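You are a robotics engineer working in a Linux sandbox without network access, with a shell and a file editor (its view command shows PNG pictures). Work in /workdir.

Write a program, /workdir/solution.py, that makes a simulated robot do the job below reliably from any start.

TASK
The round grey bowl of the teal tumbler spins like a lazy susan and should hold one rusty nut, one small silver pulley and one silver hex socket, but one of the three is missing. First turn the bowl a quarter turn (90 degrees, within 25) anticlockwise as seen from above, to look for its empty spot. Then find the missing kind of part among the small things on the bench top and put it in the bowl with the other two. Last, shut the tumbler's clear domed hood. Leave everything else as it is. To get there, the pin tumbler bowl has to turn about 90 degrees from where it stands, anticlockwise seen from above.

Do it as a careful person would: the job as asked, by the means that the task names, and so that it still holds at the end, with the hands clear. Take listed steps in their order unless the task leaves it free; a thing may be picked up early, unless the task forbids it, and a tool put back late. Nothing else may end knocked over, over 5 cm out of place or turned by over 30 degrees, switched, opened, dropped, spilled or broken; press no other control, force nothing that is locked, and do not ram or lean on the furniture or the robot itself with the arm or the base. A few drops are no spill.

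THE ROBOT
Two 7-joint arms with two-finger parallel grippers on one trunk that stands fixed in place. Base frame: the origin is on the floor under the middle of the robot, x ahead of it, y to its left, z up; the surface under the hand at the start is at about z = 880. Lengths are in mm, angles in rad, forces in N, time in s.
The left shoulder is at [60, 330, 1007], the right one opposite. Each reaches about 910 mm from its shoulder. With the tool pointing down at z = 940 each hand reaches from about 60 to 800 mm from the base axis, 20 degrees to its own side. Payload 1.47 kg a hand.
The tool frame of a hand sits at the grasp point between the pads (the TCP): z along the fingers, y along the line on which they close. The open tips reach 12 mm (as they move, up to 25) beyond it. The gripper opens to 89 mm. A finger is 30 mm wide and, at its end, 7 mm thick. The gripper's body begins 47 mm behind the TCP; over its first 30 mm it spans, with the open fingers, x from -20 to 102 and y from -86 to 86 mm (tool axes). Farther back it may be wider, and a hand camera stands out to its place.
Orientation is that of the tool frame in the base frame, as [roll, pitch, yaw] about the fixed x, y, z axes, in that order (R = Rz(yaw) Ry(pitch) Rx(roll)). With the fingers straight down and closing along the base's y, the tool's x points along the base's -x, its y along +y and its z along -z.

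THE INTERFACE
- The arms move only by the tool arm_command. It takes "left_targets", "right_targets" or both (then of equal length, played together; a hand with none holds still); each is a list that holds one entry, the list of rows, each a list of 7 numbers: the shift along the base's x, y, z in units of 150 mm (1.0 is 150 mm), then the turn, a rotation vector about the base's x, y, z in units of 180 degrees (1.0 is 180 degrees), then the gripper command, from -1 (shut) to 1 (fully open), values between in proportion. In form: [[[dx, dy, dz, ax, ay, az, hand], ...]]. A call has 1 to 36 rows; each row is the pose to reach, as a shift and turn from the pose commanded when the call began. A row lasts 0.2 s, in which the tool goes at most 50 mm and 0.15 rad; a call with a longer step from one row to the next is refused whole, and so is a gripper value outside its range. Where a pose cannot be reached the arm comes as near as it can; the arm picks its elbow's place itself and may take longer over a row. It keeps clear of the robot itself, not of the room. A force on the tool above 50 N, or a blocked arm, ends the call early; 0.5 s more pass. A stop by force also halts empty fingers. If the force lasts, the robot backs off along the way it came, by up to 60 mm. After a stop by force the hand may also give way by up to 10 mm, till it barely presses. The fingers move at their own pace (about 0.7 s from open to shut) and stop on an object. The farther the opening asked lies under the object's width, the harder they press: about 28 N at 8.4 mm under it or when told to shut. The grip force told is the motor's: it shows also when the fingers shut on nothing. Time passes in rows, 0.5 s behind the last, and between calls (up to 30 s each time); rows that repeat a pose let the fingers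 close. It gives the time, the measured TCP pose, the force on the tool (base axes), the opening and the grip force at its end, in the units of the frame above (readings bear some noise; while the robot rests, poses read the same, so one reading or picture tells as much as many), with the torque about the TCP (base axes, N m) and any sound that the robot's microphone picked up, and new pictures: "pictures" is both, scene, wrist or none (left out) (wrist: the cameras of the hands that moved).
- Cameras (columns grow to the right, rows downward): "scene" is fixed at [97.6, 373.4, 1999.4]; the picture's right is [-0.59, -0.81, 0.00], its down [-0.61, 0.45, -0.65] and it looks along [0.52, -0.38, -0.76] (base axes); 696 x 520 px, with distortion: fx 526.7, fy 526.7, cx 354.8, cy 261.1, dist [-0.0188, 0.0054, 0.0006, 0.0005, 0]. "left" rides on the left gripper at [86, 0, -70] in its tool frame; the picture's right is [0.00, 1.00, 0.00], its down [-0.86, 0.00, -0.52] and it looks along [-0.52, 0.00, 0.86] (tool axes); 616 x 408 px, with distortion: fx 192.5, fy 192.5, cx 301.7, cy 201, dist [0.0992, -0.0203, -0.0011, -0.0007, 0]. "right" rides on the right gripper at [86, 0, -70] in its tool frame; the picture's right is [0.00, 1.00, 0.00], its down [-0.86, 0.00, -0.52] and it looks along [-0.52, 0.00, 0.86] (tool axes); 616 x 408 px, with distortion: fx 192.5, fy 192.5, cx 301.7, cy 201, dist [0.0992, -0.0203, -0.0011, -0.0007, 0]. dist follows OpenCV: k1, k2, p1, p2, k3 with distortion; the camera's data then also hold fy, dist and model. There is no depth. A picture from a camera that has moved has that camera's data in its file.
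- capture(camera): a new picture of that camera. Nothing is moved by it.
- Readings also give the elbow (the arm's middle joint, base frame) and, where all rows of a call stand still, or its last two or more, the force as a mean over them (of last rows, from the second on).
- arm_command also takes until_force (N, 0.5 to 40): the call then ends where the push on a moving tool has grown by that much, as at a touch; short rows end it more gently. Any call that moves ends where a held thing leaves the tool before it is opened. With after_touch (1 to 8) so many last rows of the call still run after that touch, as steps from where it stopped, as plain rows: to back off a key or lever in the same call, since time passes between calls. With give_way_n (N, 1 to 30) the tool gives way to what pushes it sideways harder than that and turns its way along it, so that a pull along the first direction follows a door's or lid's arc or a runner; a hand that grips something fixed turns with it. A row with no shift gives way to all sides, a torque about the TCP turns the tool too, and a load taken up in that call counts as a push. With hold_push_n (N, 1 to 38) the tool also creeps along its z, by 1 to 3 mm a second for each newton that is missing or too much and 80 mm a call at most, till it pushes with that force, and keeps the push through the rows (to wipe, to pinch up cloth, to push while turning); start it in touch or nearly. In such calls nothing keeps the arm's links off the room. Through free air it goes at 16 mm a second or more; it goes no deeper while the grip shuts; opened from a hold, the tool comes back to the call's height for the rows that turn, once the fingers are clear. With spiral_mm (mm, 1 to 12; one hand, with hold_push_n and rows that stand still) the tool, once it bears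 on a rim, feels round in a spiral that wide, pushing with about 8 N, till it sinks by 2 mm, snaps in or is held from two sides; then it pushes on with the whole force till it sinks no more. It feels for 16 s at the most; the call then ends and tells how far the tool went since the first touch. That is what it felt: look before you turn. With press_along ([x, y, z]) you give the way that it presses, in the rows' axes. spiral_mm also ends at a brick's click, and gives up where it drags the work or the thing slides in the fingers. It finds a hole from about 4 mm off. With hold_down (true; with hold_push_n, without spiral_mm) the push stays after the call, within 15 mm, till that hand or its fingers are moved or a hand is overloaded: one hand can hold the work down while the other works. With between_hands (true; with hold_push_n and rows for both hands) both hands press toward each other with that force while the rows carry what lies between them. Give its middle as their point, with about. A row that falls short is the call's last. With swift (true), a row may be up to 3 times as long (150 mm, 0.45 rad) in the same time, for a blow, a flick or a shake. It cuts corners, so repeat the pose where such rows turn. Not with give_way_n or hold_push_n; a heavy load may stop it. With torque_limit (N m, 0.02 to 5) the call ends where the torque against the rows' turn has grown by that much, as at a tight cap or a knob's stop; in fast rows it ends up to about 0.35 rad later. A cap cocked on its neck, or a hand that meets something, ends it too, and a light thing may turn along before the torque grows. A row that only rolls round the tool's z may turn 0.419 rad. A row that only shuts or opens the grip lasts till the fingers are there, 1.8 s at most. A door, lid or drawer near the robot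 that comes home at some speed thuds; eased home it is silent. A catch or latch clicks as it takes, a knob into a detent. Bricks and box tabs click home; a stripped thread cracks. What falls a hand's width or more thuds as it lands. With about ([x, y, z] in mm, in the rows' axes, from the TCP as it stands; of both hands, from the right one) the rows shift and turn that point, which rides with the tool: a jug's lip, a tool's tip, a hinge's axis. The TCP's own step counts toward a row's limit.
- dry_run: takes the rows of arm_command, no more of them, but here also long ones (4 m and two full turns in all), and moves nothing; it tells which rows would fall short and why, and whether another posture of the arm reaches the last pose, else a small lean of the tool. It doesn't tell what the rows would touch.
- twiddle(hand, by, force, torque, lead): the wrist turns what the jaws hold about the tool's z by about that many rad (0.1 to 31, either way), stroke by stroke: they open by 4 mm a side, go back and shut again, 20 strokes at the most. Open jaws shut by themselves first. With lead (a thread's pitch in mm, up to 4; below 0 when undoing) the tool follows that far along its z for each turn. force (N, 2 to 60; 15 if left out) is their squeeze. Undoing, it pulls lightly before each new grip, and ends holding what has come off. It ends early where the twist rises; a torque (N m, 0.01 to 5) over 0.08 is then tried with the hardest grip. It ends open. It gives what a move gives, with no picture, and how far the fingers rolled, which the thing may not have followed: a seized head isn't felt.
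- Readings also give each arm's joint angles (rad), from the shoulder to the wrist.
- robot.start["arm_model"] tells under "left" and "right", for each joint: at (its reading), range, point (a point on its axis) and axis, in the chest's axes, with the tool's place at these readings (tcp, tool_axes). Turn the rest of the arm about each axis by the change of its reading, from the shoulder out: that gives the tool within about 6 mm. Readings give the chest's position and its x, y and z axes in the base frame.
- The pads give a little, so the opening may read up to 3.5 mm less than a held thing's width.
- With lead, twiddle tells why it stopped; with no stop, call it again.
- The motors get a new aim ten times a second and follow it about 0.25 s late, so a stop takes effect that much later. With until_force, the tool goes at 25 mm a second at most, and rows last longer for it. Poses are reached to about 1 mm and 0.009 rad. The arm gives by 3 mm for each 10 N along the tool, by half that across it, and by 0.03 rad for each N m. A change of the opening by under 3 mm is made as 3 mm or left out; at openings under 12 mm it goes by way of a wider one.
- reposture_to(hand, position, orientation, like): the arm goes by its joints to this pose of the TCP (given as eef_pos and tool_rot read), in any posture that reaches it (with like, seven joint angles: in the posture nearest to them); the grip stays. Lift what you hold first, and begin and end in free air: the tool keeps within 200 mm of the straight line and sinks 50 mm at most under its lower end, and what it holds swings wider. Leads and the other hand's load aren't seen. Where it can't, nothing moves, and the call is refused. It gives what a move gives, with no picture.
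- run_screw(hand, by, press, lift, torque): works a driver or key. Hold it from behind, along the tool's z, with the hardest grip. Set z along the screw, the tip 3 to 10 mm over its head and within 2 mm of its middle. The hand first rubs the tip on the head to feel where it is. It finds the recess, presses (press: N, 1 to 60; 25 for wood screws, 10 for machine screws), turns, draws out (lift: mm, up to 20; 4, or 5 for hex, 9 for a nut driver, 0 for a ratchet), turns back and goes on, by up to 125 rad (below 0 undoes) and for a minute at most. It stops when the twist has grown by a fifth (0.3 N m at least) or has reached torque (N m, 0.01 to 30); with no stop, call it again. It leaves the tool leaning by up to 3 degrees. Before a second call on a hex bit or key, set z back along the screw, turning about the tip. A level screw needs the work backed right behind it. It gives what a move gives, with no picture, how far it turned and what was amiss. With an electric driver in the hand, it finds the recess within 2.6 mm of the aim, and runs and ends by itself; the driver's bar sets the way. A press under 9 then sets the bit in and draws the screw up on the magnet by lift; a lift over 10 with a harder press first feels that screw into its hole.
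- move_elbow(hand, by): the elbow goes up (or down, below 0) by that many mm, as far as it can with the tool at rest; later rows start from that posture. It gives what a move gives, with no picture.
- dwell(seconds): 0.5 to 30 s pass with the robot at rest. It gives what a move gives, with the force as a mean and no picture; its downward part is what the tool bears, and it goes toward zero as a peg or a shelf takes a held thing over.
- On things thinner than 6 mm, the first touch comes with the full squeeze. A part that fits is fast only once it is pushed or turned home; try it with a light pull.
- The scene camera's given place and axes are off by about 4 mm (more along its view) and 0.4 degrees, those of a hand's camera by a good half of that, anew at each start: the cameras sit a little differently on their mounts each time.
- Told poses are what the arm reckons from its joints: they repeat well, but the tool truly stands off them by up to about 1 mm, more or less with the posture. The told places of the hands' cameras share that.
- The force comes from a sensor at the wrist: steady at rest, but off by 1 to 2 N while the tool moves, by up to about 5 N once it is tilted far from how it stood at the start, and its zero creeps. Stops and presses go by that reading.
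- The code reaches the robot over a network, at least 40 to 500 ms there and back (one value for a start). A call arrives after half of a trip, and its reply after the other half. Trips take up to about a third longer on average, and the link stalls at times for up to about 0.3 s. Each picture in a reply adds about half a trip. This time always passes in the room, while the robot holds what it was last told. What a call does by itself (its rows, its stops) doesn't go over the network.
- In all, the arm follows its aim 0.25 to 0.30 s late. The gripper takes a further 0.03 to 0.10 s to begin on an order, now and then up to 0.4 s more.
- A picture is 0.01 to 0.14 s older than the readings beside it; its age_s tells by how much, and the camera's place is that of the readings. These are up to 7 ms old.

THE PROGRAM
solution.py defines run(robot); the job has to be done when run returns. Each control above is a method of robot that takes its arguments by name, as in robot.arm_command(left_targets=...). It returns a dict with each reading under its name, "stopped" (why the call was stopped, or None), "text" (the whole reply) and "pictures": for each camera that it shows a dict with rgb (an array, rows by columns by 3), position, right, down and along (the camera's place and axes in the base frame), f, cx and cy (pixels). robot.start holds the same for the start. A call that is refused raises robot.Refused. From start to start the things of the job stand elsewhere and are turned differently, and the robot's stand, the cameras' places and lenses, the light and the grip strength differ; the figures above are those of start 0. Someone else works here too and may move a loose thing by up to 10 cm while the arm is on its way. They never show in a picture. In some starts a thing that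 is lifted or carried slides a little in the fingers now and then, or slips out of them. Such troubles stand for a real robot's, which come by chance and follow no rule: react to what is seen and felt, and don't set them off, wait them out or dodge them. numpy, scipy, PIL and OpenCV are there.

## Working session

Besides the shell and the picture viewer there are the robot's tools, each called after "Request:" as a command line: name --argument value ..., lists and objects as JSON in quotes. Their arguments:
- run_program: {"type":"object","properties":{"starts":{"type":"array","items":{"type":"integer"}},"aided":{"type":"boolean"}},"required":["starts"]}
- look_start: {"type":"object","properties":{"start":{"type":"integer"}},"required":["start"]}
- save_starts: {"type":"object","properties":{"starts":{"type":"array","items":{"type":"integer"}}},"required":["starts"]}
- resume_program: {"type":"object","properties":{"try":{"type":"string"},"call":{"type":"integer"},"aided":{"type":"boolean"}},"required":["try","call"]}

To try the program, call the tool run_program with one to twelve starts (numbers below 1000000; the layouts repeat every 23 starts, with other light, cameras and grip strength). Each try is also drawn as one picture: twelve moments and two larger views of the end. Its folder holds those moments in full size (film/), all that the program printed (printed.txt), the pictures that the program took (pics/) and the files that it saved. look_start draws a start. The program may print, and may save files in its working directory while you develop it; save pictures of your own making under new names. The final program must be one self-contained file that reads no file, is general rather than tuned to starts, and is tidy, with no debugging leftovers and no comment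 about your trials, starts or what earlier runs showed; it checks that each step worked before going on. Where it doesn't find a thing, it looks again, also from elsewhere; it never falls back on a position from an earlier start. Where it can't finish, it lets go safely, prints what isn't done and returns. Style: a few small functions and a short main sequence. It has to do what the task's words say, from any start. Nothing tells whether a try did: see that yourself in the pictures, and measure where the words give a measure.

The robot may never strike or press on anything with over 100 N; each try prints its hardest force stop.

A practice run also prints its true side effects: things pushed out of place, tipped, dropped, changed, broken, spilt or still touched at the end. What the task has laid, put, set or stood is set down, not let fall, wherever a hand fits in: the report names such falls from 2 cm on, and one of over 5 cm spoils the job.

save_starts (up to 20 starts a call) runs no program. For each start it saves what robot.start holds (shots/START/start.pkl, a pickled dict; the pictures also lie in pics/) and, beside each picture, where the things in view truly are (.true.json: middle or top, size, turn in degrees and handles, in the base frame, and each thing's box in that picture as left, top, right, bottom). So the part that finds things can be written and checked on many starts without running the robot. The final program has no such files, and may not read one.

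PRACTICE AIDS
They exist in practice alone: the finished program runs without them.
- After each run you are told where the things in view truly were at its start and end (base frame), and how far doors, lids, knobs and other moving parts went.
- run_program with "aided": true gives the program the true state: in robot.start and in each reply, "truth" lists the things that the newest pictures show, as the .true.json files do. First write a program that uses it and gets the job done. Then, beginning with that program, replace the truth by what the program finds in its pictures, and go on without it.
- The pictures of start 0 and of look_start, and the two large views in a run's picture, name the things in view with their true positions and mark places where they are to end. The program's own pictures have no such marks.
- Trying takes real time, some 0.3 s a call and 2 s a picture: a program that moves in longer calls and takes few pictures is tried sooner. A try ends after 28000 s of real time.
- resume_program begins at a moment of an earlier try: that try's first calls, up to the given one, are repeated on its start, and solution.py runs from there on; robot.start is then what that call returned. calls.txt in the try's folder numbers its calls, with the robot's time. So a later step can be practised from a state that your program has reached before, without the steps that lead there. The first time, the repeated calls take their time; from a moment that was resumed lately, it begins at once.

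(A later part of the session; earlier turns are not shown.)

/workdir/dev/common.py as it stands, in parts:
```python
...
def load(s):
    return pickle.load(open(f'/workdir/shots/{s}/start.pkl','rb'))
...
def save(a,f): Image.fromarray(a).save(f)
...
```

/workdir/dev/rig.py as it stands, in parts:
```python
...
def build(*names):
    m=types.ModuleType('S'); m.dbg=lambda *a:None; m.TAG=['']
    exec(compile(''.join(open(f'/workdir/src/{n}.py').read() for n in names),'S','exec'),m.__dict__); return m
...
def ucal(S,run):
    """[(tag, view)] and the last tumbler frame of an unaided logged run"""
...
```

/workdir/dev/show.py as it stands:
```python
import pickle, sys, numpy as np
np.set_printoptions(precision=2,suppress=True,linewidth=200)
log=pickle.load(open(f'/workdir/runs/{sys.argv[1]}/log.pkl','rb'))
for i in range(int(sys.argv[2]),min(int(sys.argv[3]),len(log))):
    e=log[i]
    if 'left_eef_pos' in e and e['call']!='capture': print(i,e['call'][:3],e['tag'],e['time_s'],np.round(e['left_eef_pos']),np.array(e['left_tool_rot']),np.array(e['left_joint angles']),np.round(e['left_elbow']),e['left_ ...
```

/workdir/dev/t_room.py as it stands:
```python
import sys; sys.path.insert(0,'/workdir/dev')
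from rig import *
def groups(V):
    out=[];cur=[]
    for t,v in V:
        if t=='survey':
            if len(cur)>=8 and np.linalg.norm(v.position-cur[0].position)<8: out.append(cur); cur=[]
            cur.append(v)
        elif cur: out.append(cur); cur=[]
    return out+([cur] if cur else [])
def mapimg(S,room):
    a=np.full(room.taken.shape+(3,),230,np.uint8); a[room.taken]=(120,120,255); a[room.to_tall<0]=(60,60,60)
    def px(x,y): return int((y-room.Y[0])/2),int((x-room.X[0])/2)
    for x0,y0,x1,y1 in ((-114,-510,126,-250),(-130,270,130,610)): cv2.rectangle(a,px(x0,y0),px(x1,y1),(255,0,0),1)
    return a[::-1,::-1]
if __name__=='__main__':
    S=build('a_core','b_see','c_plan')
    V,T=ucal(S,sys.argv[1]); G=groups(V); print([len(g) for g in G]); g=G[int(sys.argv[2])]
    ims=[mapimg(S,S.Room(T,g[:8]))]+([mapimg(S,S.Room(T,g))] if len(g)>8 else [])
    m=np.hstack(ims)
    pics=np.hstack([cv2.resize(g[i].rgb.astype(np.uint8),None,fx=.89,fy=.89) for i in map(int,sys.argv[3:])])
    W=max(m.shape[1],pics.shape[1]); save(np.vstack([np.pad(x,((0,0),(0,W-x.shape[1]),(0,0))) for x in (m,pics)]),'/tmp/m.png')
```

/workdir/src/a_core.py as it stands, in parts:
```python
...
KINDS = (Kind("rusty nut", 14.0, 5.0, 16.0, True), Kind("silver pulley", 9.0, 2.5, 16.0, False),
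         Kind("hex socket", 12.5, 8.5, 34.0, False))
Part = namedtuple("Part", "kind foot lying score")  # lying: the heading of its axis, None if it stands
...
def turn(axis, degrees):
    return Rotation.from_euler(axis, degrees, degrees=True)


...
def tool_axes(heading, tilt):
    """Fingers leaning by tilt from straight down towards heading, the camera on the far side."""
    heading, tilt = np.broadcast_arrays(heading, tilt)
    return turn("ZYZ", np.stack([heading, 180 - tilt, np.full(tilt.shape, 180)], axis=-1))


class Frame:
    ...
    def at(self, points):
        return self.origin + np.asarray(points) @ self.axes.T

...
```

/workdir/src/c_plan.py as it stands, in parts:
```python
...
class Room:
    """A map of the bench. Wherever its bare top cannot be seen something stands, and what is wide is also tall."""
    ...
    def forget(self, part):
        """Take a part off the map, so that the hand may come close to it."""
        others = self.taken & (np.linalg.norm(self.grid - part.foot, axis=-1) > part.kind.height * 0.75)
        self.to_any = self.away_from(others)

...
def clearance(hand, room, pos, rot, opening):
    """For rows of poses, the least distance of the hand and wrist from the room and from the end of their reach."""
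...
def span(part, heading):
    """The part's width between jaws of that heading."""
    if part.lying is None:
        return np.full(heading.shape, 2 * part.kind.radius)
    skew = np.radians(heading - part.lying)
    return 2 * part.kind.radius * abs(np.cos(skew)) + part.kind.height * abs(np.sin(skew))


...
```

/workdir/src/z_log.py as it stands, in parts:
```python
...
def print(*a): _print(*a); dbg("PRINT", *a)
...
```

Request:
run_program --starts '[230,235,242,250,252,237]'

```text
start 230: the program ran to its end; ended at 283 s after 168 calls; force stops 0; side effects: none; picture: runs/017_start230/film.png
truly, at the start (base frame, mm): pin tumbler bowl middle [614.0, 130.0, 988.0], turned to -0.0 degrees (shut 0.0, open 360.0); sixteen millimeter hex socket middle [581.0, -27.0, 897.0], turned -98.0 degrees; pin tumbler bowl floor top [614.0, 130.0, 976.0], turned -90.0 degrees; pin tumbler hood middle [716.0, 130.0, 1227.0], turned to 110.0 degrees (shut 0.0, open 110.0); paint shaker lid middle [609.0, -250.0, 1124.0], turned to -0.0 degrees (shut 0.0, open 110.0); settled yellow quart paint can middle [375.0, -450.0, 941.0], turned -90.0 degrees; powder coat oven door middle [485.0, 570.0, 1068.0], turned to -0.0 degrees (shut 0.0, open 85.0); paint shaker timer dial middle [491.0, -332.0, 924.0], turned to 0.0 degrees (shut 0.0, open 120.0); powder coat oven timer dial middle [481.0, 448.0, 924.0], turned to 0.0 degrees (shut 0.0, open 120.0); paint shaker cradle middle [614.0, -250.0, 998.0], slid to -0.0 (shut -30.0, open 30.0); lead screw coupler middle [508.0, 300.0, 892.0], turned 90.0 degrees; pin tumbler start button middle [506.0, 190.0, 905.0], slid to -0.0 (shut 0.0, open 3.0); paint shaker start button middle [496.0, -170.0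, 905.0], slid to -0.0 (shut 0.0, open 3.0); belt pulley middle [584.0, 130.0, 984.0], turned 90.0 degrees; powder coat oven heat dial middle [481.0, 570.0, 924.0], turned to 0.0 degrees (shut 0.0, open 120.0); paint shaker middle [620.0, -250.0, 1000.0], turned -90.0 degrees
truly, at the end (base frame, mm): pin tumbler bowl middle [614.0, 130.0, 988.0], turned to 89.1 degrees (shut 0.0, open 360.0); sixteen millimeter hex socket middle [594.0, 137.0, 993.0], turned -162.0 degrees; pin tumbler bowl floor top [614.0, 130.0, 976.0], turned -1.0 degrees; pin tumbler hood middle [603.0, 130.0, 1054.0], turned to -0.0 degrees (shut 0.0, open 110.0); settled yellow quart paint can middle [375.0, -450.0, 941.0], turned -90.0 degrees; belt pulley middle [614.0, 100.0, 984.0], turned 179.0 degrees; pin tumbler timer dial middle [501.0, 68.0, 924.0], turned to 0.0 degrees (shut 0.0, open 120.0); frothy silicone cup middle [365.0, -730.0, 920.0], turned 90.0 degrees; pin tumbler start button middle [506.0, 190.0, 905.0], slid to -0.0 (shut 0.0, open 3.0)
truly, parts that move: pin tumbler bowl turns from 0 (shut) to 360 (open) degrees: -0 at the start, -0 to 89.4 on the way, 89.1 at the end; pin tumbler hood turns from 0 (shut) to 110 (open) degrees: 110 at the start, -0 to 110 on the way, -0 at the end; paint shaker lid turns from 0 (shut) to 110 (open) degrees: -0 at the start, -0 to -0 on the way, -0 at the end; powder coat oven door turns from 0 (shut) to 85 (open) degrees: -0 at the start, -0 to -0 on the way, -0 at the end; paint shaker timer dial turns from 0 (shut) to 120 (open) degrees: 0 at the start, 0 to 0 on the way, 0 at the end; powder coat oven timer dial turns from 0 (shut) to 120 (open) degrees: 0 at the start, 0 to 0 on the way, 0 at the end; paint shaker cradle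 slides from -30 (shut) to 30 (open) mm: -0 at the start, -0 to -0 on the way, -0 at the end; pin tumbler start button slides from 0 (shut) to 3 (open) mm: -0 at the start, -0 to -0 on the way, -0 at the end

start 235: the program ran to its end; ended at 337 s after 166 calls; force stops 0; side effects: none; picture: runs/017_start235/film.png
truly, at the start (base frame, mm): pin tumbler bowl middle [614.0, 80.0, 988.0], turned to -0.0 degrees (shut 0.0, open 360.0); sixteen millimeter hex socket middle [610.0, -86.0, 897.0], turned -57.0 degrees; pin tumbler bowl floor top [614.0, 80.0, 976.0], turned -90.0 degrees; pin tumbler hood middle [716.0, 80.0, 1227.0], turned to 110.0 degrees (shut 0.0, open 110.0); powder coat oven door middle [485.0, 520.0, 1068.0], turned to -0.0 degrees (shut 0.0, open 85.0); paint shaker lid middle [609.0, -300.0, 1124.0], turned to -0.0 degrees (shut 0.0, open 110.0); settled yellow quart paint can middle [375.0, -500.0, 941.0], turned -90.0 degrees; powder coat oven timer dial middle [481.0, 398.0, 924.0], turned to 0.0 degrees (shut 0.0, open 120.0); paint shaker timer dial middle [491.0, -382.0, 924.0], turned to 0.0 degrees (shut 0.0, open 120.0); paint shaker cradle middle [614.0, -300.0, 998.0], slid to -0.0 (shut -30.0, open 30.0); paint shaker start button middle [496.0, -220.0, 905.0], slid to -0.0 (shut 0.0, open 3.0); lead screw coupler middle [508.0, 250.0, 892.0], turned 90.0 degrees; powder coat oven heat dial middle [481.0, 520.0, 924.0], turned to 0.0 degrees (shut 0.0, open 120.0); paint shaker middle [620.0, -300.0, 1000.0], turned -90.0 degrees; pin tumbler start button middle [506.0, 140.0, 905.0], slid to -0.0 (shut 0.0, open 3.0); belt pulley middle [584.0, 80.0, 984.0], turned 90.0 degrees
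truly, at the end (base frame, mm): pin tumbler bowl middle [614.0, 80.0, 988.0], turned to 90.6 degrees (shut 0.0, open 360.0); sixteen millimeter hex socket middle [599.0, 85.0, 993.0], turned -112.0 degrees; pin tumbler bowl floor top [614.0, 80.0, 976.0], turned 1.0 degrees; pin tumbler hood middle [602.0, 80.0, 1054.0], turned to -0.0 degrees (shut 0.0, open 110.0); settled yellow quart paint can middle [375.0, -500.0, 941.0], turned -90.0 degrees; belt pulley middle [614.0, 50.0, 984.0], turned -179.0 degrees; pin tumbler timer dial middle [501.0, 18.0, 924.0], turned to 0.0 degrees (shut 0.0, open 120.0); frothy silicone cup middle [365.0, -780.0, 920.0], turned 90.0 degrees; pin tumbler start button middle [506.0, 140.0, 905.0], slid to -0.0 (shut 0.0, open 3.0)
truly, parts that move: pin tumbler bowl turns from 0 (shut) to 360 (open) degrees: -0 at the start, -0.5 to 90.6 on the way, 90.6 at the end; pin tumbler hood turns from 0 (shut) to 110 (open) degrees: 110 at the start, -0 to 110 on the way, -0 at the end; powder coat oven door turns from 0 (shut) to 85 (open) degrees: -0 at the start, -0 to -0 on the way, -0 at the end; paint shaker lid turns from 0 (shut) to 110 (open) degrees: -0 at the start, -0 to -0 on the way, -0 at the end; powder coat oven timer dial turns from 0 (shut) to 120 (open) degrees: 0 at the start, 0 to 0 on the way, 0 at the end; paint shaker timer dial turns from 0 (shut) to 120 (open) degrees: 0 at the start, 0 to 0 on the way, 0 at the end; paint shaker cradle slides from -30 (shut) to 30 (open) mm: -0 at the start, -0 to -0 on the way, -0 at the end; paint shaker start button slides from 0 (shut) to 3 (open) mm: -0 at the start, -0 to -0 on the way, -0 at the end

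start 242: the program ran to its end; ended at 360 s after 219 calls; force stops 0; side effects: none; picture: runs/017_start242/film.png
truly, at the start (base frame, mm): pin tumbler bowl middle [664.0, 80.0, 988.0], turned to -0.0 degrees (shut 0.0, open 360.0); sixteen millimeter hex socket middle [554.0, -119.0, 897.0], turned 165.0 degrees; pin tumbler bowl floor top [664.0, 80.0, 976.0], turned -90.0 degrees; pin tumbler hood middle [766.0, 80.0, 1227.0], turned to 110.0 degrees (shut 0.0, open 110.0); powder coat oven door middle [535.0, 520.0, 1068.0], turned to -0.0 degrees (shut 0.0, open 85.0); settled yellow quart paint can middle [425.0, -500.0, 941.0], turned -90.0 degrees; paint shaker lid middle [659.0, -300.0, 1124.0], turned to -0.0 degrees (shut 0.0, open 110.0); powder coat oven timer dial middle [531.0, 398.0, 924.0], turned to 0.0 degrees (shut 0.0, open 120.0); paint shaker timer dial middle [541.0, -382.0, 924.0], turned to 0.0 degrees (shut 0.0, open 120.0); paint shaker start button middle [546.0, -220.0, 905.0], slid to -0.0 (shut 0.0, open 3.0); paint shaker cradle middle [664.0, -300.0, 998.0], slid to -0.0 (shut -30.0, open 30.0); powder coat oven heat dial middle [531.0, 520.0, 924.0], turned to 0.0 degrees (shut 0.0, open 120.0); lead screw coupler middle [558.0, 250.0, 892.0], turned 90.0 degrees; pin tumbler start button middle [556.0, 140.0, 905.0], slid to -0.0 (shut 0.0, open 3.0); paint shaker middle [670.0, -300.0, 1000.0], turned -90.0 degrees
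truly, at the end (base frame, mm): pin tumbler bowl middle [664.0, 80.0, 988.0], turned to 89.9 degrees (shut 0.0, open 360.0); sixteen millimeter hex socket middle [642.0, 91.0, 993.0], turned 167.0 degrees; pin tumbler bowl floor top [664.0, 80.0, 976.0], turned 0.0 degrees; pin tumbler hood middle [653.0, 80.0, 1054.0], turned to -0.0 degrees (shut 0.0, open 110.0); settled yellow quart paint can middle [425.0, -500.0, 941.0], turned -90.0 degrees; belt pulley middle [664.0, 50.0, 984.0], turned 180.0 degrees; pin tumbler timer dial middle [551.0, 18.0, 924.0], turned to 0.0 degrees (shut 0.0, open 120.0); pin tumbler start button middle [556.0, 140.0, 905.0], slid to -0.0 (shut 0.0, open 3.0)
truly, parts that move: pin tumbler bowl turns from 0 (shut) to 360 (open) degrees: -0 at the start, -0 to 90.1 on the way, 89.9 at the end; pin tumbler hood turns from 0 (shut) to 110 (open) degrees: 110 at the start, -0 to 110 on the way, -0 at the end; powder coat oven door turns from 0 (shut) to 85 (open) degrees: -0 at the start, -0 to -0 on the way, -0 at the end; paint shaker lid turns from 0 (shut) to 110 (open) degrees: -0 at the start, -0 to -0 on the way, -0 at the end; powder coat oven timer dial turns from 0 (shut) to 120 (open) degrees: 0 at the start, 0 to 0 on the way, 0 at the end; paint shaker timer dial turns from 0 (shut) to 120 (open) degrees: 0 at the start, 0 to 0 on the way, 0 at the end; paint shaker start button slides from 0 (shut) to 3 (open) mm: -0 at the start, -0 to -0 on the way, -0 at the end; paint shaker cradle slides from -30 (shut) to 30 (open) mm: -0 at the start, -0 to -0 on the way, -0 at the end

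start 250: the program ran to its end; ended at 1520 s after 883 calls; force stops 0; side effects: none; picture: runs/017_start250/film.png
truly, at the start (base frame, mm): pin tumbler bowl middle [714.0, 80.0, 988.0], turned to -0.0 degrees (shut 0.0, open 360.0); sixteen millimeter hex socket middle [792.0, -105.0, 897.0], turned -153.0 degrees; pin tumbler bowl floor top [714.0, 80.0, 976.0], turned -90.0 degrees; pin tumbler hood middle [816.0, 80.0, 1227.0], turned to 110.0 degrees (shut 0.0, open 110.0); powder coat oven door middle [585.0, 520.0, 1068.0], turned to -0.0 degrees (shut 0.0, open 85.0); settled yellow quart paint can middle [475.0, -500.0, 941.0], turned -90.0 degrees; paint shaker lid middle [709.0, -300.0, 1124.0], turned to -0.0 degrees (shut 0.0, open 110.0); powder coat oven timer dial middle [581.0, 398.0, 924.0], turned to 0.0 degrees (shut 0.0, open 120.0); paint shaker timer dial middle [591.0, -382.0, 924.0], turned to 0.0 degrees (shut 0.0, open 120.0); paint shaker start button middle [596.0, -220.0, 905.0], slid to -0.0 (shut 0.0, open 3.0); powder coat oven heat dial middle [581.0, 520.0, 924.0], turned to 0.0 degrees (shut 0.0, open 120.0); lead screw coupler middle [608.0, 250.0, 892.0], turned 90.0 degrees
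truly, at the end (base frame, mm): pin tumbler bowl middle [714.0, 80.0, 988.0], turned to 90.2 degrees (shut 0.0, open 360.0); sixteen millimeter hex socket middle [649.0, -54.0, 893.0], turned -180.0 degrees; pin tumbler bowl floor top [714.0, 80.0, 976.0], turned 0.0 degrees; pin tumbler hood middle [816.0, 80.0, 1227.0], turned to 110.0 degrees (shut 0.0, open 110.0); pin tumbler timer dial middle [601.0, 18.0, 924.0], turned to 0.0 degrees (shut 0.0, open 120.0); pin tumbler start button middle [606.0, 140.0, 905.0], slid to -0.0 (shut 0.0, open 3.0); belt pulley middle [714.0, 50.0, 984.0], turned -180.0 degrees; pin tumbler middle [720.0, 80.0, 990.0], turned -90.0 degrees; lead screw coupler middle [608.0, 250.0, 892.0], turned 90.0 degrees; powder coat oven timer dial middle [581.0, 398.0, 924.0], turned to 0.0 degrees (shut 0.0, open 120.0); paint shaker start button middle [596.0, -220.0, 905.0], slid to -0.0 (shut 0.0, open 3.0); settled yellow quart paint can middle [475.0, -500.0, 941.0], turned -90.0 degrees; paint shaker lid middle [709.0, -300.0, 1124.0], turned to -0.0 degrees (shut 0.0, open 110.0)
truly, parts that move: pin tumbler bowl turns from 0 (shut) to 360 (open) degrees: -0 at the start, -0.2 to 90.6 on the way, 90.2 at the end; pin tumbler hood turns from 0 (shut) to 110 (open) degrees: 110 at the start, 110 to 110 on the way, 110 at the end; powder coat oven door turns from 0 (shut) to 85 (open) degrees: -0 at the start, -0 to -0 on the way, -0 at the end; paint shaker lid turns from 0 (shut) to 110 (open) degrees: -0 at the start, -0 to -0 on the way, -0 at the end; powder coat oven timer dial turns from 0 (shut) to 120 (open) degrees: 0 at the start, 0 to 0 on the way, 0 at the end; paint shaker timer dial turns from 0 (shut) to 120 (open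) degrees: 0 at the start, 0 to 0 on the way, 0 at the end; paint shaker start button slides from 0 (shut) to 3 (open) mm: -0 at the start, -0 to -0 on the way, -0 at the end; powder coat oven heat dial turns from 0 (shut) to 120 (open) degrees: 0 at the start, 0 to 0 on the way, 0 at the end
Trying again: the hex socket did not come with the hand
Trying again: stopped in row 9 (left hand): the held thing left the tool; the commanded pose is now the measured one
Trying again: the hand met something on its way
Trying again: the hand met something on its way
Trying again: the hand met something on its way
Trying again: the hand met something on its way
Trying again: the hand met something on its way
Trying again: the hand met something on its way
Trying again: the hand met something on its way
Trying again: the hand met something on its way
Trying again: the hand met something on its way
Trying again: the hand met something on its way
Trying again: the hand met something on its way
Trying again: the hand met something on its way
Trying again: the hand met something on its way
Trying again: the hand met something on its way
Not done: adding the missing part, shutting the hood (the hex socket could not be brought to the bowl)

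start 252: the program ran to its end; ended at 370 s after 218 calls; force stops 0; side effects: none; picture: runs/017_start252/film.png
truly, at the start (base frame, mm): pin tumbler bowl middle [664.0, 30.0, 988.0], turned to -0.0 degrees (shut 0.0, open 360.0); sixteen millimeter hex socket middle [573.0, -179.0, 897.0], turned -177.0 degrees; pin tumbler bowl floor top [664.0, 30.0, 976.0], turned -90.0 degrees; pin tumbler hood middle [766.0, 30.0, 1227.0], turned to 110.0 degrees (shut 0.0, open 110.0); powder coat oven door middle [535.0, 470.0, 1068.0], turned to -0.0 degrees (shut 0.0, open 85.0); paint shaker lid middle [659.0, -350.0, 1124.0], turned to -0.0 degrees (shut 0.0, open 110.0); powder coat oven timer dial middle [531.0, 348.0, 924.0], turned to 0.0 degrees (shut 0.0, open 120.0); settled yellow quart paint can middle [425.0, -550.0, 941.0], turned -90.0 degrees; paint shaker timer dial middle [541.0, -432.0, 924.0], turned to 0.0 degrees (shut 0.0, open 120.0); powder coat oven heat dial middle [531.0, 470.0, 924.0], turned to 0.0 degrees (shut 0.0, open 120.0); paint shaker start button middle [546.0, -270.0, 905.0], slid to -0.0 (shut 0.0, open 3.0); paint shaker cradle middle [664.0, -350.0, 998.0], slid to -0.0 (shut -30.0, open 30.0); lead screw coupler middle [558.0, 200.0, 892.0], turned 90.0 degrees; paint shaker middle [670.0, -350.0, 1000.0], turned -90.0 degrees
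truly, at the end (base frame, mm): pin tumbler bowl middle [664.0, 30.0, 988.0], turned to 90.3 degrees (shut 0.0, open 360.0); sixteen millimeter hex socket middle [643.0, 39.0, 993.0], turned -138.0 degrees; pin tumbler hood middle [652.0, 30.0, 1054.0], turned to -0.0 degrees (shut 0.0, open 110.0); settled yellow quart paint can middle [425.0, -550.0, 941.0], turned -90.0 degrees; belt pulley middle [664.0, 0.0, 984.0], turned -180.0 degrees; pin tumbler timer dial middle [551.0, -32.0, 924.0], turned to 0.0 degrees (shut 0.0, open 120.0); pin tumbler start button middle [556.0, 90.0, 905.0], slid to -0.0 (shut 0.0, open 3.0)
truly, parts that move: pin tumbler bowl turns from 0 (shut) to 360 (open) degrees: -0 at the start, -0 to 90.6 on the way, 90.3 at the end; pin tumbler hood turns from 0 (shut) to 110 (open) degrees: 110 at the start, -0 to 110 on the way, -0 at the end; powder coat oven door turns from 0 (shut) to 85 (open) degrees: -0 at the start, -0 to -0 on the way, -0 at the end; paint shaker lid turns from 0 (shut) to 110 (open) degrees: -0 at the start, -0 to -0 on the way, -0 at the end; powder coat oven timer dial turns from 0 (shut) to 120 (open) degrees: 0 at the start, 0 to 0 on the way, 0 at the end; paint shaker timer dial turns from 0 (shut) to 120 (open) degrees: 0 at the start, 0 to 0 on the way, 0 at the end; powder coat oven heat dial turns from 0 (shut) to 120 (open) degrees: 0 at the start, 0 to 0 on the way, 0 at the end; paint shaker start button slides from 0 (shut) to 3 (open) mm: -0 at the start, -0 to -0 on the way, -0 at the end

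start 237: the program ran to its end; ended at 294 s after 156 calls; force stops 0; side effects: none; picture: runs/017_start237/film.png
truly, at the start (base frame, mm): pin tumbler bowl middle [714.0, 80.0, 988.0], turned to -0.0 degrees (shut 0.0, open 360.0); sixteen millimeter hex socket middle [529.0, -11.0, 897.0], turned 152.0 degrees; pin tumbler bowl floor top [714.0, 80.0, 976.0], turned -90.0 degrees; pin tumbler hood middle [816.0, 80.0, 1227.0], turned to 110.0 degrees (shut 0.0, open 110.0); powder coat oven door middle [585.0, 520.0, 1068.0], turned to -0.0 degrees (shut 0.0, open 85.0); settled yellow quart paint can middle [475.0, -500.0, 941.0], turned -90.0 degrees; paint shaker lid middle [709.0, -300.0, 1124.0], turned to -0.0 degrees (shut 0.0, open 110.0); powder coat oven timer dial middle [581.0, 398.0, 924.0], turned to 0.0 degrees (shut 0.0, open 120.0); paint shaker timer dial middle [591.0, -382.0, 924.0], turned to 0.0 degrees (shut 0.0, open 120.0); paint shaker start button middle [596.0, -220.0, 905.0], slid to -0.0 (shut 0.0, open 3.0); powder coat oven heat dial middle [581.0, 520.0, 924.0], turned to 0.0 degrees (shut 0.0, open 120.0); lead screw coupler middle [608.0, 250.0, 892.0], turned 90.0 degrees
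truly, at the end (base frame, mm): pin tumbler bowl middle [714.0, 80.0, 988.0], turned to 89.0 degrees (shut 0.0, open 360.0); sixteen millimeter hex socket middle [691.0, 92.0, 993.0], turned 163.0 degrees; pin tumbler bowl floor top [714.0, 80.0, 976.0], turned -1.0 degrees; pin tumbler hood middle [702.0, 80.0, 1054.0], turned to -0.0 degrees (shut 0.0, open 110.0); belt pulley middle [714.0, 50.0, 984.0], turned 179.0 degrees; pin tumbler timer dial middle [601.0, 18.0, 924.0], turned to 0.0 degrees (shut 0.0, open 120.0); settled yellow quart paint can middle [475.0, -500.0, 941.0], turned -90.0 degrees; pin tumbler start button middle [606.0, 140.0, 905.0], slid to -0.0 (shut 0.0, open 3.0)
truly, parts that move: pin tumbler bowl turns from 0 (shut) to 360 (open) degrees: -0 at the start, -0 to 89.5 on the way, 89 at the end; pin tumbler hood turns from 0 (shut) to 110 (open) degrees: 110 at the start, -0 to 110 on the way, -0 at the end; powder coat oven door turns from 0 (shut) to 85 (open) degrees: -0 at the start, -0 to -0 on the way, -0 at the end; paint shaker lid turns from 0 (shut) to 110 (open) degrees: -0 at the start, -0 to -0 on the way, -0 at the end; powder coat oven timer dial turns from 0 (shut) to 120 (open) degrees: 0 at the start, 0 to 0 on the way, 0 at the end; paint shaker timer dial turns from 0 (shut) to 120 (open) degrees: 0 at the start, 0 to 0 on the way, 0 at the end; paint shaker start button slides from 0 (shut) to 3 (open) mm: -0 at the start, -0 to -0 on the way, -0 at the end; powder coat oven heat dial turns from 0 (shut) to 120 (open) degrees: 0 at the start, 0 to 0 on the way, 0 at the end
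```

```bash
cd /workdir; grep -v -E "^bowl|^gain|^rim|^left" runs/017_start250/notes.txt | cut -c1-150 | head -40; python dev/show.py 017_start250 55 260 | grep -E "arm other" | cut -c1-200
```

```text
rough [700.  86.   0.] 0.0 shift [ 1.8 -2.5 -0.8]
parts 0.69 [  79. -185.] None 0.49 [-101.  258.] 170 0.46 [-103.  261.] 170
plan [  68. -184.  916.] (-6.0, 50.0, 31.0, 3.8)
width 0.0 [-0.2  0.3 -0.2]
PRINT Trying again: the hex socket did not come with the hand
parts 0.87 [  -9. -189.] None 0.50 [-95. 257.] 0 0.42 [-114.  169.] 80
plan [ -13. -186.  917.] (-36.0, 20.0, 43.0, 7.7)
width 24.8 [ 0.  -0.4 -0.2]
plan [-219.  -82.  917.] (-20.0, 20.0, 48.8, 13.0)
   [ 145 stopped: stopped in row 9 (left hand): the held thing left the tool;  [0.1, 0.2, -0.5] ]
PRINT Trying again: stopped in row 9 (left hand): the held thing left the tool; the commanded pose is now the measured one
parts 0.76 [ -67. -135.] 90 0.49 [-95. 257.] 0 0.42 [-115.  168.] 80
plan [ -70. -139.  912.] (56.0, 20.0, 37.0, -2.3)
   [ 195 stopped: stopped in row 11 (left hand): the force on the tool changed [-2.0, 0.8, -0.6] ]
PRINT Trying again: the hand met something on its way
parts 0.76 [ -68. -134.] 90 0.45 [-101.  260.] 170 0.42 [-113.  168.] 80
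plan [ -81. -137.  908.] (12.0, 60.0, 31.0, -2.7)
   [ 247 stopped: stopped in row 9 (left hand): the force on the tool changed  [-0.8, 0.1, 0.3] ]
PRINT Trying again: the hand met something on its way
parts 0.76 [ -68. -134.] 90 0.48 [-99. 259.] 170 0.45 [-102.  262.] 170
plan [ -81. -137.  908.] (12.0, 60.0, 31.0, -2.7)
   [ 299 stopped: stopped in row 9 (left hand): the force on the tool changed  [-0.7, 0.2, -0.2] ]
PRINT Trying again: the hand met something on its way
parts 0.76 [ -67. -135.] 90 0.50 [-95. 258.] 0 0.42 [-114.  168.] 80
plan [ -70. -139.  912.] (56.0, 20.0, 37.0, -2.1)
   [ 351 stopped: stopped in row 11 (left hand): the force on the tool changed [-3.0, 1.1, 0.5] ]
PRINT Trying again: the hand met something on its way
parts 0.76 [ -68. -135.] 90 0.50 [-96. 256.] 0 0.43 [-115.  168.] 80
plan [ -71. -139.  912.] (56.0, 20.0, 37.0, -2.1)
   [ 403 stopped: stopped in row 11 (left hand): the force on the tool changed [-3.7, 0.4, -0.8] ]
PRINT Trying again: the hand met something on its way
parts 0.76 [ -68. -134.] 90 0.47 [-102.  260.] 170 0.45 [-103.  262.] 170
plan [ -81. -137.  908.] (12.0, 60.0, 31.0, -2.7)
   [ 455 stopped: stopped in row 9 (left hand): the force on the tool changed  [-1.0, 0.5, -0.3] ]
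PRINT Trying again: the hand met something on its way
parts 0.77 [ -68. -134.] 90 0.48 [-95. 260.] 0 0.42 [-115.  169.] 80
plan [ -81. -137.  908.] (12.0, 60.0, 31.0, -2.7)
   [ 507 stopped: stopped in row 9 (left hand): the force on the tool changed  [-1.3, -0.2, 0.0] ]
PRINT Trying again: the hand met something on its way
parts 0.76 [ -68. -134.] 90 0.44 [-101.  260.] 170 0.43 [-108.  171.] None
86 arm other 137.3 [ 517.   80. 1099.] [-3.14 -0.87 -0.11] [ 0.74 -0.33 -0.15  2.31 -0.92  0.52  1.14] [  33.  366. 1301.] 30.8 [-0.1, 0.2, -0.2] 
87 arm other 150.1 [ 597.  -23. 1026.] [-3.14 -0.87 -0.11] [ 0.64  0.17 -0.    1.95 -1.09  0.46  1.4 ] [ 141.  270. 1287.] 30.8 [0.5, 0.0, -0.1] 
88 arm other 159.4 [ 764. -103.  966.] [-3.14 -0.87 -0.11] [ 0.59  0.89  0.02  1.06 -0.83  0.54  1.08] [ 275.  184. 1152.] 30.8 [0.3, -0.1, 0.1] 
89 arm other 162.5 [ 784. -103.  916.] [-3.14 -0.87 -0.11] [ 0.58  1.03 -0.    0.94 -0.83  0.5   1.09] [ 292.  176. 1112.] 30.8 [0.0, 0.3, -0.1] 
90 arm other 163.7 [ 784. -103.  916.] [-3.14 -0.87 -0.11] [ 0.58  1.03 -0.    0.94 -0.83  0.5   1.09] [ 292.  176. 1112.] 0.0 [-0.2, 0.3, -0.2] 
91 arm other 164.9 [ 784. -103.  916.] [-3.14 -0.87 -0.11] [ 0.58  1.03 -0.    0.94 -0.83  0.5   1.09] [ 292.  176. 1112.] 30.8 [-0.2, 0.4, -0.2] 
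92 arm other 170.3 [ 516.   81. 1100.] [-3.14 -0.87 -0.11] [ 0.76 -0.33 -0.17  2.31 -0.92  0.52  1.14] [  32.  368. 1301.] 30.8 [0.3, -0.2, -0.2] 
139 arm other 227.8 [ 517.   81. 1100.] [-3.14 -0.35 -0.63] [ 1.07 -0.15 -0.54  1.91 -0.05  1.01 -0.09] [  84.  343. 1303.] 42.8 [0.1, 0.1, 0.1] 
140 arm other 240.0 [ 562.  -58. 1002.] [-3.14 -0.35 -0.63] [ 1.11  0.33 -0.52  1.68  0.21  0.83 -0.1 ] [ 144.  218. 1270.] 42.8 [0.1, 0.0, -0.4] 
141 arm other 246.7 [ 684. -104.  967.] [ 3.14 -0.35 -0.63] [ 0.8   0.87 -0.39  0.92  0.36  1.05 -0.16] [ 252.  161. 1159.] 42.8 [-0.1, -0.2, -0.5] 
142 arm other 249.8 [ 704. -105.  917.] [ 3.14 -0.35 -0.63] [ 0.76  0.99 -0.36  0.85  0.37  1.   -0.17] [ 270.  157. 1127.] 42.8 [0.0, -0.2, -0.4] 
143 arm other 251.0 [ 704. -105.  917.] [ 3.14 -0.35 -0.63] [ 0.76  0.99 -0.36  0.85  0.37  1.   -0.17] [ 270.  157. 1128.] 24.8 [0.0, -0.4, -0.2] 
144 arm other 254.0 [ 684. -105.  968.] [-3.14 -0.35 -0.63] [ 0.82  0.88 -0.43  0.92  0.39  1.06 -0.17] [ 251.  159. 1157.] 24.8 [0.1, 0.0, -1.0] 
145 arm other 257.5 [641. -77. 972.] [-3.14 -0.35 -0.63] [ 0.93  0.62 -0.46  1.33  0.35  0.9  -0.2 ] [ 204.  176. 1217.] 0.0 [0.1, 0.2, -0.5] stopped in row 9 (left hand): the held thing left the tool
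146 arm other 261.2 [ 517.   81. 1100.] [ 3.14 -0.35 -0.63] [ 1.02 -0.15 -0.5   1.92 -0.04  1.   -0.1 ] [  82.  342. 1304.] 0.0 [0.1, 0.1, -0.4] 
193 arm other 325.7 [ 516.   82. 1100.] [-3.14 -0.35  0.98] [ 0.67  0.14 -0.01  1.52 -0.35  1.5   1.66] [ 134.  272. 1289.] 36.8 [-0.2, 0.2, -0.4] 
194 arm other 337.1 [550. -36. 961.] [-3.14 -0.35  0.98] [ 0.75  0.54  0.03  1.34 -0.37  1.34  1.85] [ 203.  196. 1231.] 36.8 [-0.1, 0.3, -0.1] 
195 arm other 341.4 [614. -54. 962.] [-3.14 -0.35  0.98] [ 0.73  0.87  0.    0.8  -0.35  1.53  1.74] [ 253.  159. 1156.] 37.6 [-2.0, 0.8, -0.6] stopped in row 11 (left hand): the force on the tool cha
196 arm other 349.4 [ 517.   81. 1031.] [ 3.14 -0.34  0.97] [ 0.65  0.14 -0.01  1.73 -0.36  1.31  1.71] [ 133.  275. 1290.] 36.8 [-0.2, 0.2, -0.4] 
197 arm other 352.0 [ 517.   82. 1100.] [ 3.14 -0.35  0.97] [ 0.66  0.14 -0.    1.52 -0.35  1.49  1.66] [ 134.  273. 1290.] 36.8 [-0.1, 0.4, -0.5] 
198 arm other 353.4 [ 517.   82. 1100.] [ 3.14 -0.35  0.97] [ 0.66  0.14 -0.    1.52 -0.35  1.5   1.66] [ 134.  273. 1290.] 36.8 [-0.1, 0.4, -0.5] 
245 arm other 411.8 [ 516.   81. 1100.] [ 3.14 -1.05  0.21] [ 0.66 -0.25  0.08  2.25 -1.23  0.83  1.7 ] [  40.  340. 1304.] 30.8 [0.3, 0.0, -0.2] 
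246 arm other 423.6 [552. -42. 961.] [ 3.14 -1.05  0.21] [ 0.71  0.3   0.2   1.96 -1.44  0.94  2.07] [ 157.  233. 1271.] 30.8 [0.6, 0.3, -0.1] 
247 arm other 427.0 [600. -59. 958.] [-3.14 -1.05  0.21] [ 0.69  0.44  0.17  1.77 -1.45  0.93  2.01] [ 187.  214. 1250.] 31.2 [-0.8, 0.1, 0.3] stopped in row 9 (left hand): the force on the tool chang
248 arm other 435.0 [ 516.   81. 1046.] [ 3.14 -1.04  0.21] [ 0.6  -0.19  0.12  2.32 -1.33  0.77  1.86] [  52.  328. 1305.] 30.8 [0.3, -0.1, -0.2] 
249 arm other 437.2 [ 516.   81. 1101.] [ 3.14 -1.04  0.21] [ 0.61 -0.26  0.12  2.25 -1.2   0.81  1.68] [  37.  339. 1304.] 30.8 [0.5, 0.3, -0.4] 
250 arm other 438.7 [ 516.   81. 1101.] [ 3.14 -1.04  0.21] [ 0.61 -0.26  0.12  2.25 -1.2   0.81  1.68] [  37.  339. 1304.] 30.8 [0.6, 0.2, -0.2] 
```

```bash
cd /workdir; python dev/t_room.py 017_start250 2 6 7 8
```

```text
[9, 9, 9, 9, 9, 9, 9, 9, 9, 9, 9, 9, 9, 9, 9, 9]
```

View /tmp/m.png

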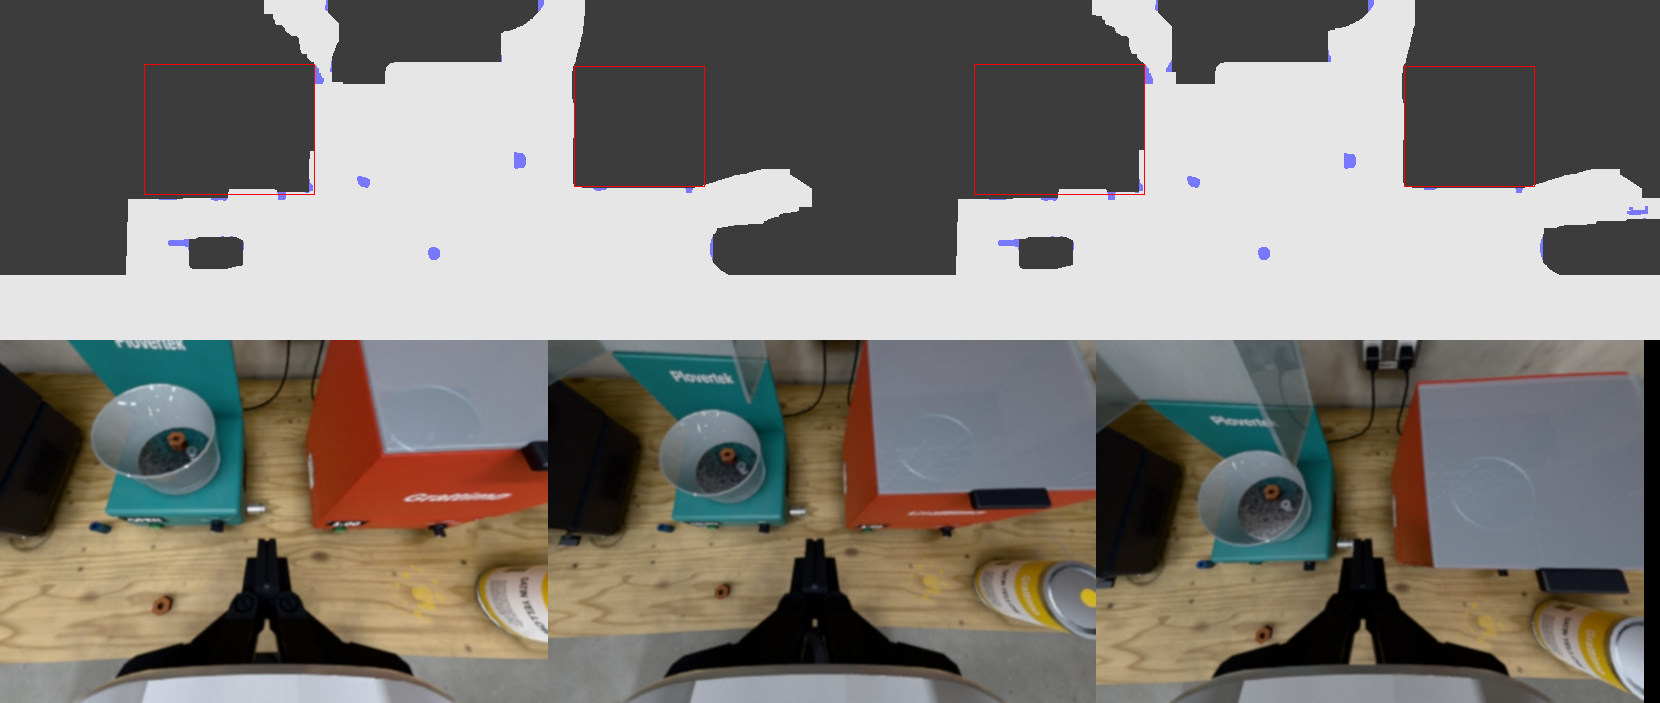

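```bash
cd /workdir; cat > dev/t_cover.py <<'E'
import sys; sys.path.insert(0,'/workdir/dev')
from t_room import *
from multiprocessing import Pool
from itertools import product
import pickle
S=build('a_core','b_see','c_plan'); cv2.setNumThreads(1)
V,T=ucal(S,'017_start250'); g=groups(V)[2]; room=S.Room(T,g); K=S.KINDS[2]
room.forget(S.Part(K,T.at([-67,-135,880]),90,1))
def axes(h,t,l): return S.turn('z',h[:,None])*S.turn('x',l[:,None])*S.tool_axes(0*h,t)
def best(hand,part):
    heading,tilt,lean,short=np.array(list(product(range(-120,121,6),range(-30,61,10),(-20,-10,0,10,20),(0,7))),float).T
    rot=axes(heading,tilt,lean); width=S.span(part,heading)
    under=K.height/4 if part.lying is None else 3
    res=np.full(len(heading),-99.)
    for extra in (6,12):
      for w in np.unique(np.ceil(width/4)*4):
        k=np.ceil(width/4)*4==w; opening=w+extra
        height=under+10*np.cos(np.radians(tilt[k]))+15*np.sin(np.radians(abs(tilt[k])))+opening/2*np.sin(np.radians(abs(lean[k])))
        pos=part.foot+S.turn('z',heading[k,None]).apply(np.column_stack([-short[k],0*height,height]))-rot[k].apply([0,0,15])
        free=np.min([S.clearance(hand,room,pos+s*np.array([-20,0,50]),rot[k],opening) for s in (0,1)],axis=0)
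        res[k]=np.maximum(res[k],np.minimum(free,extra/2+1))
    h90=abs(heading)<=90
    return [res[(tilt>=10)&(lean==0)&h90].max(),res[(lean==0)&h90].max(),res[lean==0].max(),res[(tilt>=10)&h90].max(),res[h90].max(),res.max()]
def job(i):
    rng=np.random.default_rng(i)
    tx,ty=[(614,130),(614,130),(614,130),(614,80),(664,80),(664,30),(714,80)][i%7]
    hand=types.SimpleNamespace(shoulder=np.array([60,330,1007.])+[714-tx,80-ty,0])
    a=rng.uniform(0,180); ext=17*abs(np.sin(np.radians(a)))+12.5*abs(np.cos(np.radians(a)))
    y=np.clip(rng.uniform(-265,-95),-250+ext,-110-ext); x=rng.uniform(-120,10)
    return [x,y,a,tx]+best(hand,S.Part(K,T.at([x,y,880]),a,1))
if __name__=='__main__':
    R=np.array(Pool(2).map(job,range(int(sys.argv[1])))); np.save('/tmp/cover.npy',R)
    print('now, negtilt, +h120, lean, neg+lean, all')
    for m in (0,2): print(m,(R[:,4:]>m).mean(axis=0).round(2).tolist())
    print(R[R[:,4]<1][np.argsort(R[R[:,4]<1][:,1])][::2].round())
E
time python dev/t_cover.py 140
```

```text
now, negtilt, +h120, lean, neg+lean, all
0 [0.66, 0.66, 0.69, 0.79, 0.86, 0.87]
2 [0.6, 0.6, 0.61, 0.74, 0.79, 0.81]
[[   0. -234.  166.  614.  -10.  -10.  -10.   -8.   -8.   -8.]
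 [ -33. -233.  163.  614.   -8.   -8.   -8.   -8.   -8.   -8.]
 [ -80. -231.   82.  664.   -5.   -5.   -5.   -0.   -0.   -0.]
 [ -54. -231.   28.  714.   -6.   -6.   -6.   -4.   -4.   -4.]
 [ -92. -231.   29.  664.    1.    1.    1.    6.    6.    6.]
 [ -71. -230.  149.  614.   -5.   -5.   -5.   -2.   -2.   -2.]
 [ -74. -230.  108.  614.   -4.   -4.   -4.   -1.   -1.   -1.]
 [ -40. -230.  111.  614.   -5.   -5.   -5.   -5.   -5.   -5.]
 [ -81. -229.   11.  614.   -3.   -3.   -3.    2.    2.    2.]
 [ -64. -229.  131.  614.   -2.   -2.   -2.    0.    0.    0.]
 [ -91. -229.  123.  664.    1.    1.    1.    6.    6.    6.]
 [  -3. -225.   69.  614.   -3.   -3.   -3.   -3.   -3.   -3.]
 [ -26. -223.   87.  614.   -2.   -2.   -2.   -0.   -0.   -0.]
 [  -2. -168.   80.  664.   -4.   -4.   -4.    7.    7.    7.]
 [ -14. -141.  172.  614.   -5.   -5.   -2.    5.    5.    5.]
 [ -25. -134.  104.  664.   -6.   -6.   -6.    0.    3.    4.]
 [ -47. -131.  103.  664.   -6.   -3.   -3.    7.    7.    7.]
 [ -13. -131.   51.  614.   -3.   -3.   -3.   -1.    3.    3.]
 [ -26. -131.   43.  614.   -4.   -2.   -2.    0.    3.    6.]
 [ -49. -130.  142.  614.   -3.   -2.    1.    7.    7.    7.]
 [ -31. -130.  145.  714.  -10.  -10.  -10.   -0.    2.    5.]
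 [ -84. -130.   76.  664.    1.    1.    4.    7.    7.    7.]
 [ -20. -129.  153.  614.   -6.   -4.   -3.   -2.    1.    4.]
 [ -22. -129.   98.  664.   -7.   -7.   -5.   -4.    1.    5.]
 [ -16. -128.   21.  614.   -7.   -5.   -4.   -5.   -0.    1.]
 [ -84. -126.  168.  714.   -0.   -0.    1.    7.    7.    7.]]
real	1m11.713s
user	2m12.529s
sys	0m1.980s
```

```bash
cd /workdir; cat > dev/t_rake.py <<'E'
import sys; sys.path.insert(0,'/workdir/dev')
from t_cover import *
def rake(hand,part):
    heading,tilt,lean,side=np.array(list(product(range(-90,91,10),range(0,51,10),(-20,-10,0,10,20),(-10,0,10))),float).T
    rot=axes(heading,tilt,lean)
    a=np.radians(part.lying); ext=17*abs(np.cos(a))+12.5*abs(np.sin(a))
    tips=part.foot+np.column_stack([ext+19+0.3*tilt,side,4+15*np.sin(np.radians(tilt))+7*np.sin(np.radians(abs(lean)))])
    pos=tips-rot.apply([0,0,25])
    free=np.min([S.clearance(hand,room,pos+s,rot,0) for s in ([0,0,0],[0,0,35],[-50,0,35],[-50,0,0],[-100,0,0])],axis=0)
    i=np.argmax(free)
    return [free[(lean==0)&(side==0)].max(),free[lean==0].max(),free[side==0].max(),free.max(),heading[i],tilt[i],lean[i]]
def job2(i):
    x,y,a,tx=C[i,:4]; ty=[130,130,130,80,80,30,80][i%7]
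    hand=types.SimpleNamespace(shoulder=np.array([60,330,1007.])+[714-tx,80-ty,0])
    return list(C[i,[0,1,2,3,4,8]])+rake(hand,S.Part(K,T.at([x,y,880]),a,1))
C=np.load('/tmp/cover.npy')
if __name__=='__main__':
    R=np.array(Pool(2).map(job2,np.flatnonzero(C[:,4]<2)))
    print('x y a tx grasp grasp+lean | plain, side, lean, both, h t l')
    for m in (0,2): print(m,(R[:,6:10]>m).mean(axis=0).round(2).tolist(), (np.maximum(R[:,5:6],R[:,6:10])>m).mean(axis=0).round(2).tolist())
    print(R[np.argsort(R[:,1])].round().astype(int))
E
time python dev/t_rake.py
```

```text
x y a tx grasp grasp+lean | plain, side, lean, both, h t l
0 [0.5, 0.7, 0.77, 0.95] [0.93, 0.98, 0.93, 0.98]
2 [0.48, 0.59, 0.57, 0.7] [0.79, 0.86, 0.8, 0.86]
[[   0 -234  166  614  -10   -8   -4    4   -3    4  -30   50    0]
 [ -85 -233  163  664   -7    0    5    5    6   11  -30   20  -20]
 [ -33 -233  163  614   -8   -8    5    5    5    6  -20   40  -20]
 [ -41 -232  158  664   -7   -7    5    5    5   10  -30   40  -10]
 [ -80 -231   82  664   -5    0    6    6    7   12  -30   20  -20]
 [ -87 -231  154  614   -2    4    6    6    7   12  -30   20  -20]
 [ -54 -231   28  714   -6   -4    5    6    8   10  -20   30  -20]
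 [ -47 -231  152  614   -7   -6    5    6    5   10  -30   40  -10]
 [ -92 -231   29  664    1    6    7    7    8   14  -30   20  -20]
 [ -90 -231  151  614    0    6    6    7    8   13  -30   20  -20]
 [ -71 -230  149  614   -5   -2    4    7    8   11  -20   30  -20]
 [ -53 -230   75  664   -7   -5    4    7    8   11  -20   30  -20]
 [ -74 -230  108  614   -4   -1    4    7    9   10  -20   30  -20]
 [ -12 -230  172  614   -7   -6    2    8    2    8  -30   50    0]
 [ -40 -230  111  614   -5   -5    4    8    4    9  -30   40  -10]
 [ -34 -230   38  664   -5   -5    4    8    4    8  -30   50    0]
 [ -81 -229   11  614   -3    2    4    8    9   10  -20   20  -20]
 [  -1 -229   78  664   -6   -6   -1    7    0    7  -30   50    0]
 [ -64 -229  131  614   -2    0    3    7    9   10  -20   20  -20]
 [   8 -229  131  614   -2   -2   -2    7   -2    7  -30   50    0]
 [ -91 -229  123  664    1    6    5    9   10   12  -30   20  -20]
 [ -38 -229   57  714   -6   -5    3    7    4    9  -30   30  -10]
 [  -3 -225   69  614   -3   -3    2    4    2    7  -10   50  -20]
 [ -16 -225   15  614   -4   -4    3    8    3    9  -10   40  -20]
 [ -26 -223   87  614   -2    0    5   11    6   11  -30   40    0]
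 [  -3 -217   99  614    2    2    6    8    6   11  -30   50   10]
 [ -13 -214  114  614    1    4    9   10    9   13    0   30  -20]
 [   7 -178  170  664    2    7    9   15   16   16   30   30  -20]
 [  -8 -175  104  714   -1    7   11   14   14   16  -20   40   10]
 [  -2 -168   80  664   -4    7    4    9   11   17   30   30  -20]
 [ -13 -165   29  664    2    7    5   11   14   14   40   30  -20]
 [   2 -147  131  664   -5    4    0    3    3    6  -20   30   20]
 [ -14 -141  172  614   -5    5    0    4    0    6   30   50  -20]
 [ -19 -138  110  714   -6    3   -5    0   -1    3   30   50  -20]
 [ -60 -137  134  664    2    7   -3    1    4    6   40   40  -20]
 [ -25 -134  104  664   -6    3   -8   -1   -1    3   40   40  -20]
 [ -33 -134   67  664   -4    3   -6   -2   -1    3   40   40  -20]
 [ -47 -131  103  664   -6    7   -9   -1    2    2  -80    0   20]
 [   6 -131  141  664  -17    2  -11   -4   -5    1   40   40  -20]
 [ -13 -131   51  614   -3    3   -4    0    1    1  -50    0   20]
 [ -23 -131  132  614   -4    3   -5    0    1    1  -60    0   20]
 [ -26 -131   43  614   -4    3   -5    0    1    1  -60    0   20]
 [ -19 -130  113  614   -5    3   -6    0    1    1  -60    0   20]
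 [ -49 -130  142  614   -3    7   -4    0    2    2  -80    0   20]
 [ -53 -130  145  664   -4    7   -8   -1    2    2  -80    0   20]
 [ -31 -130  145  714  -10    2  -10   -3    0    0   30   50  -10]
 [ -53 -130   75  614   -3    7   -5    0    2    2   30   50  -10]
 [ -84 -130   76  664    1    7   -1    1    4   11   40   50  -20]
 [   4 -129   31  664  -10    1  -10   -4    1    1  -70    0   20]
 [ -20 -129  153  614   -6    1   -7   -1    0    0  -70    0   20]
 [ -23 -129   26  714   -6    1   -9   -4   -2   -1   30   50  -10]
 [ -22 -129   98  664   -7    1   -9   -1    0    1   30   50  -10]
 [ -15 -128  156  714  -14    0   -9   -4   -4   -2  -60   10   20]
 [ -16 -128   21  614   -7    0   -8   -2   -1   -1  -70    0   20]
 [ -32 -128   87  664  -11    0   -8   -5    0    1   30   50  -10]
 [ -84 -126  168  714    0    7   -5    2    2    8   50   40  -20]]
real	0m17.275s
user	0m28.455s
sys	0m1.737s
```

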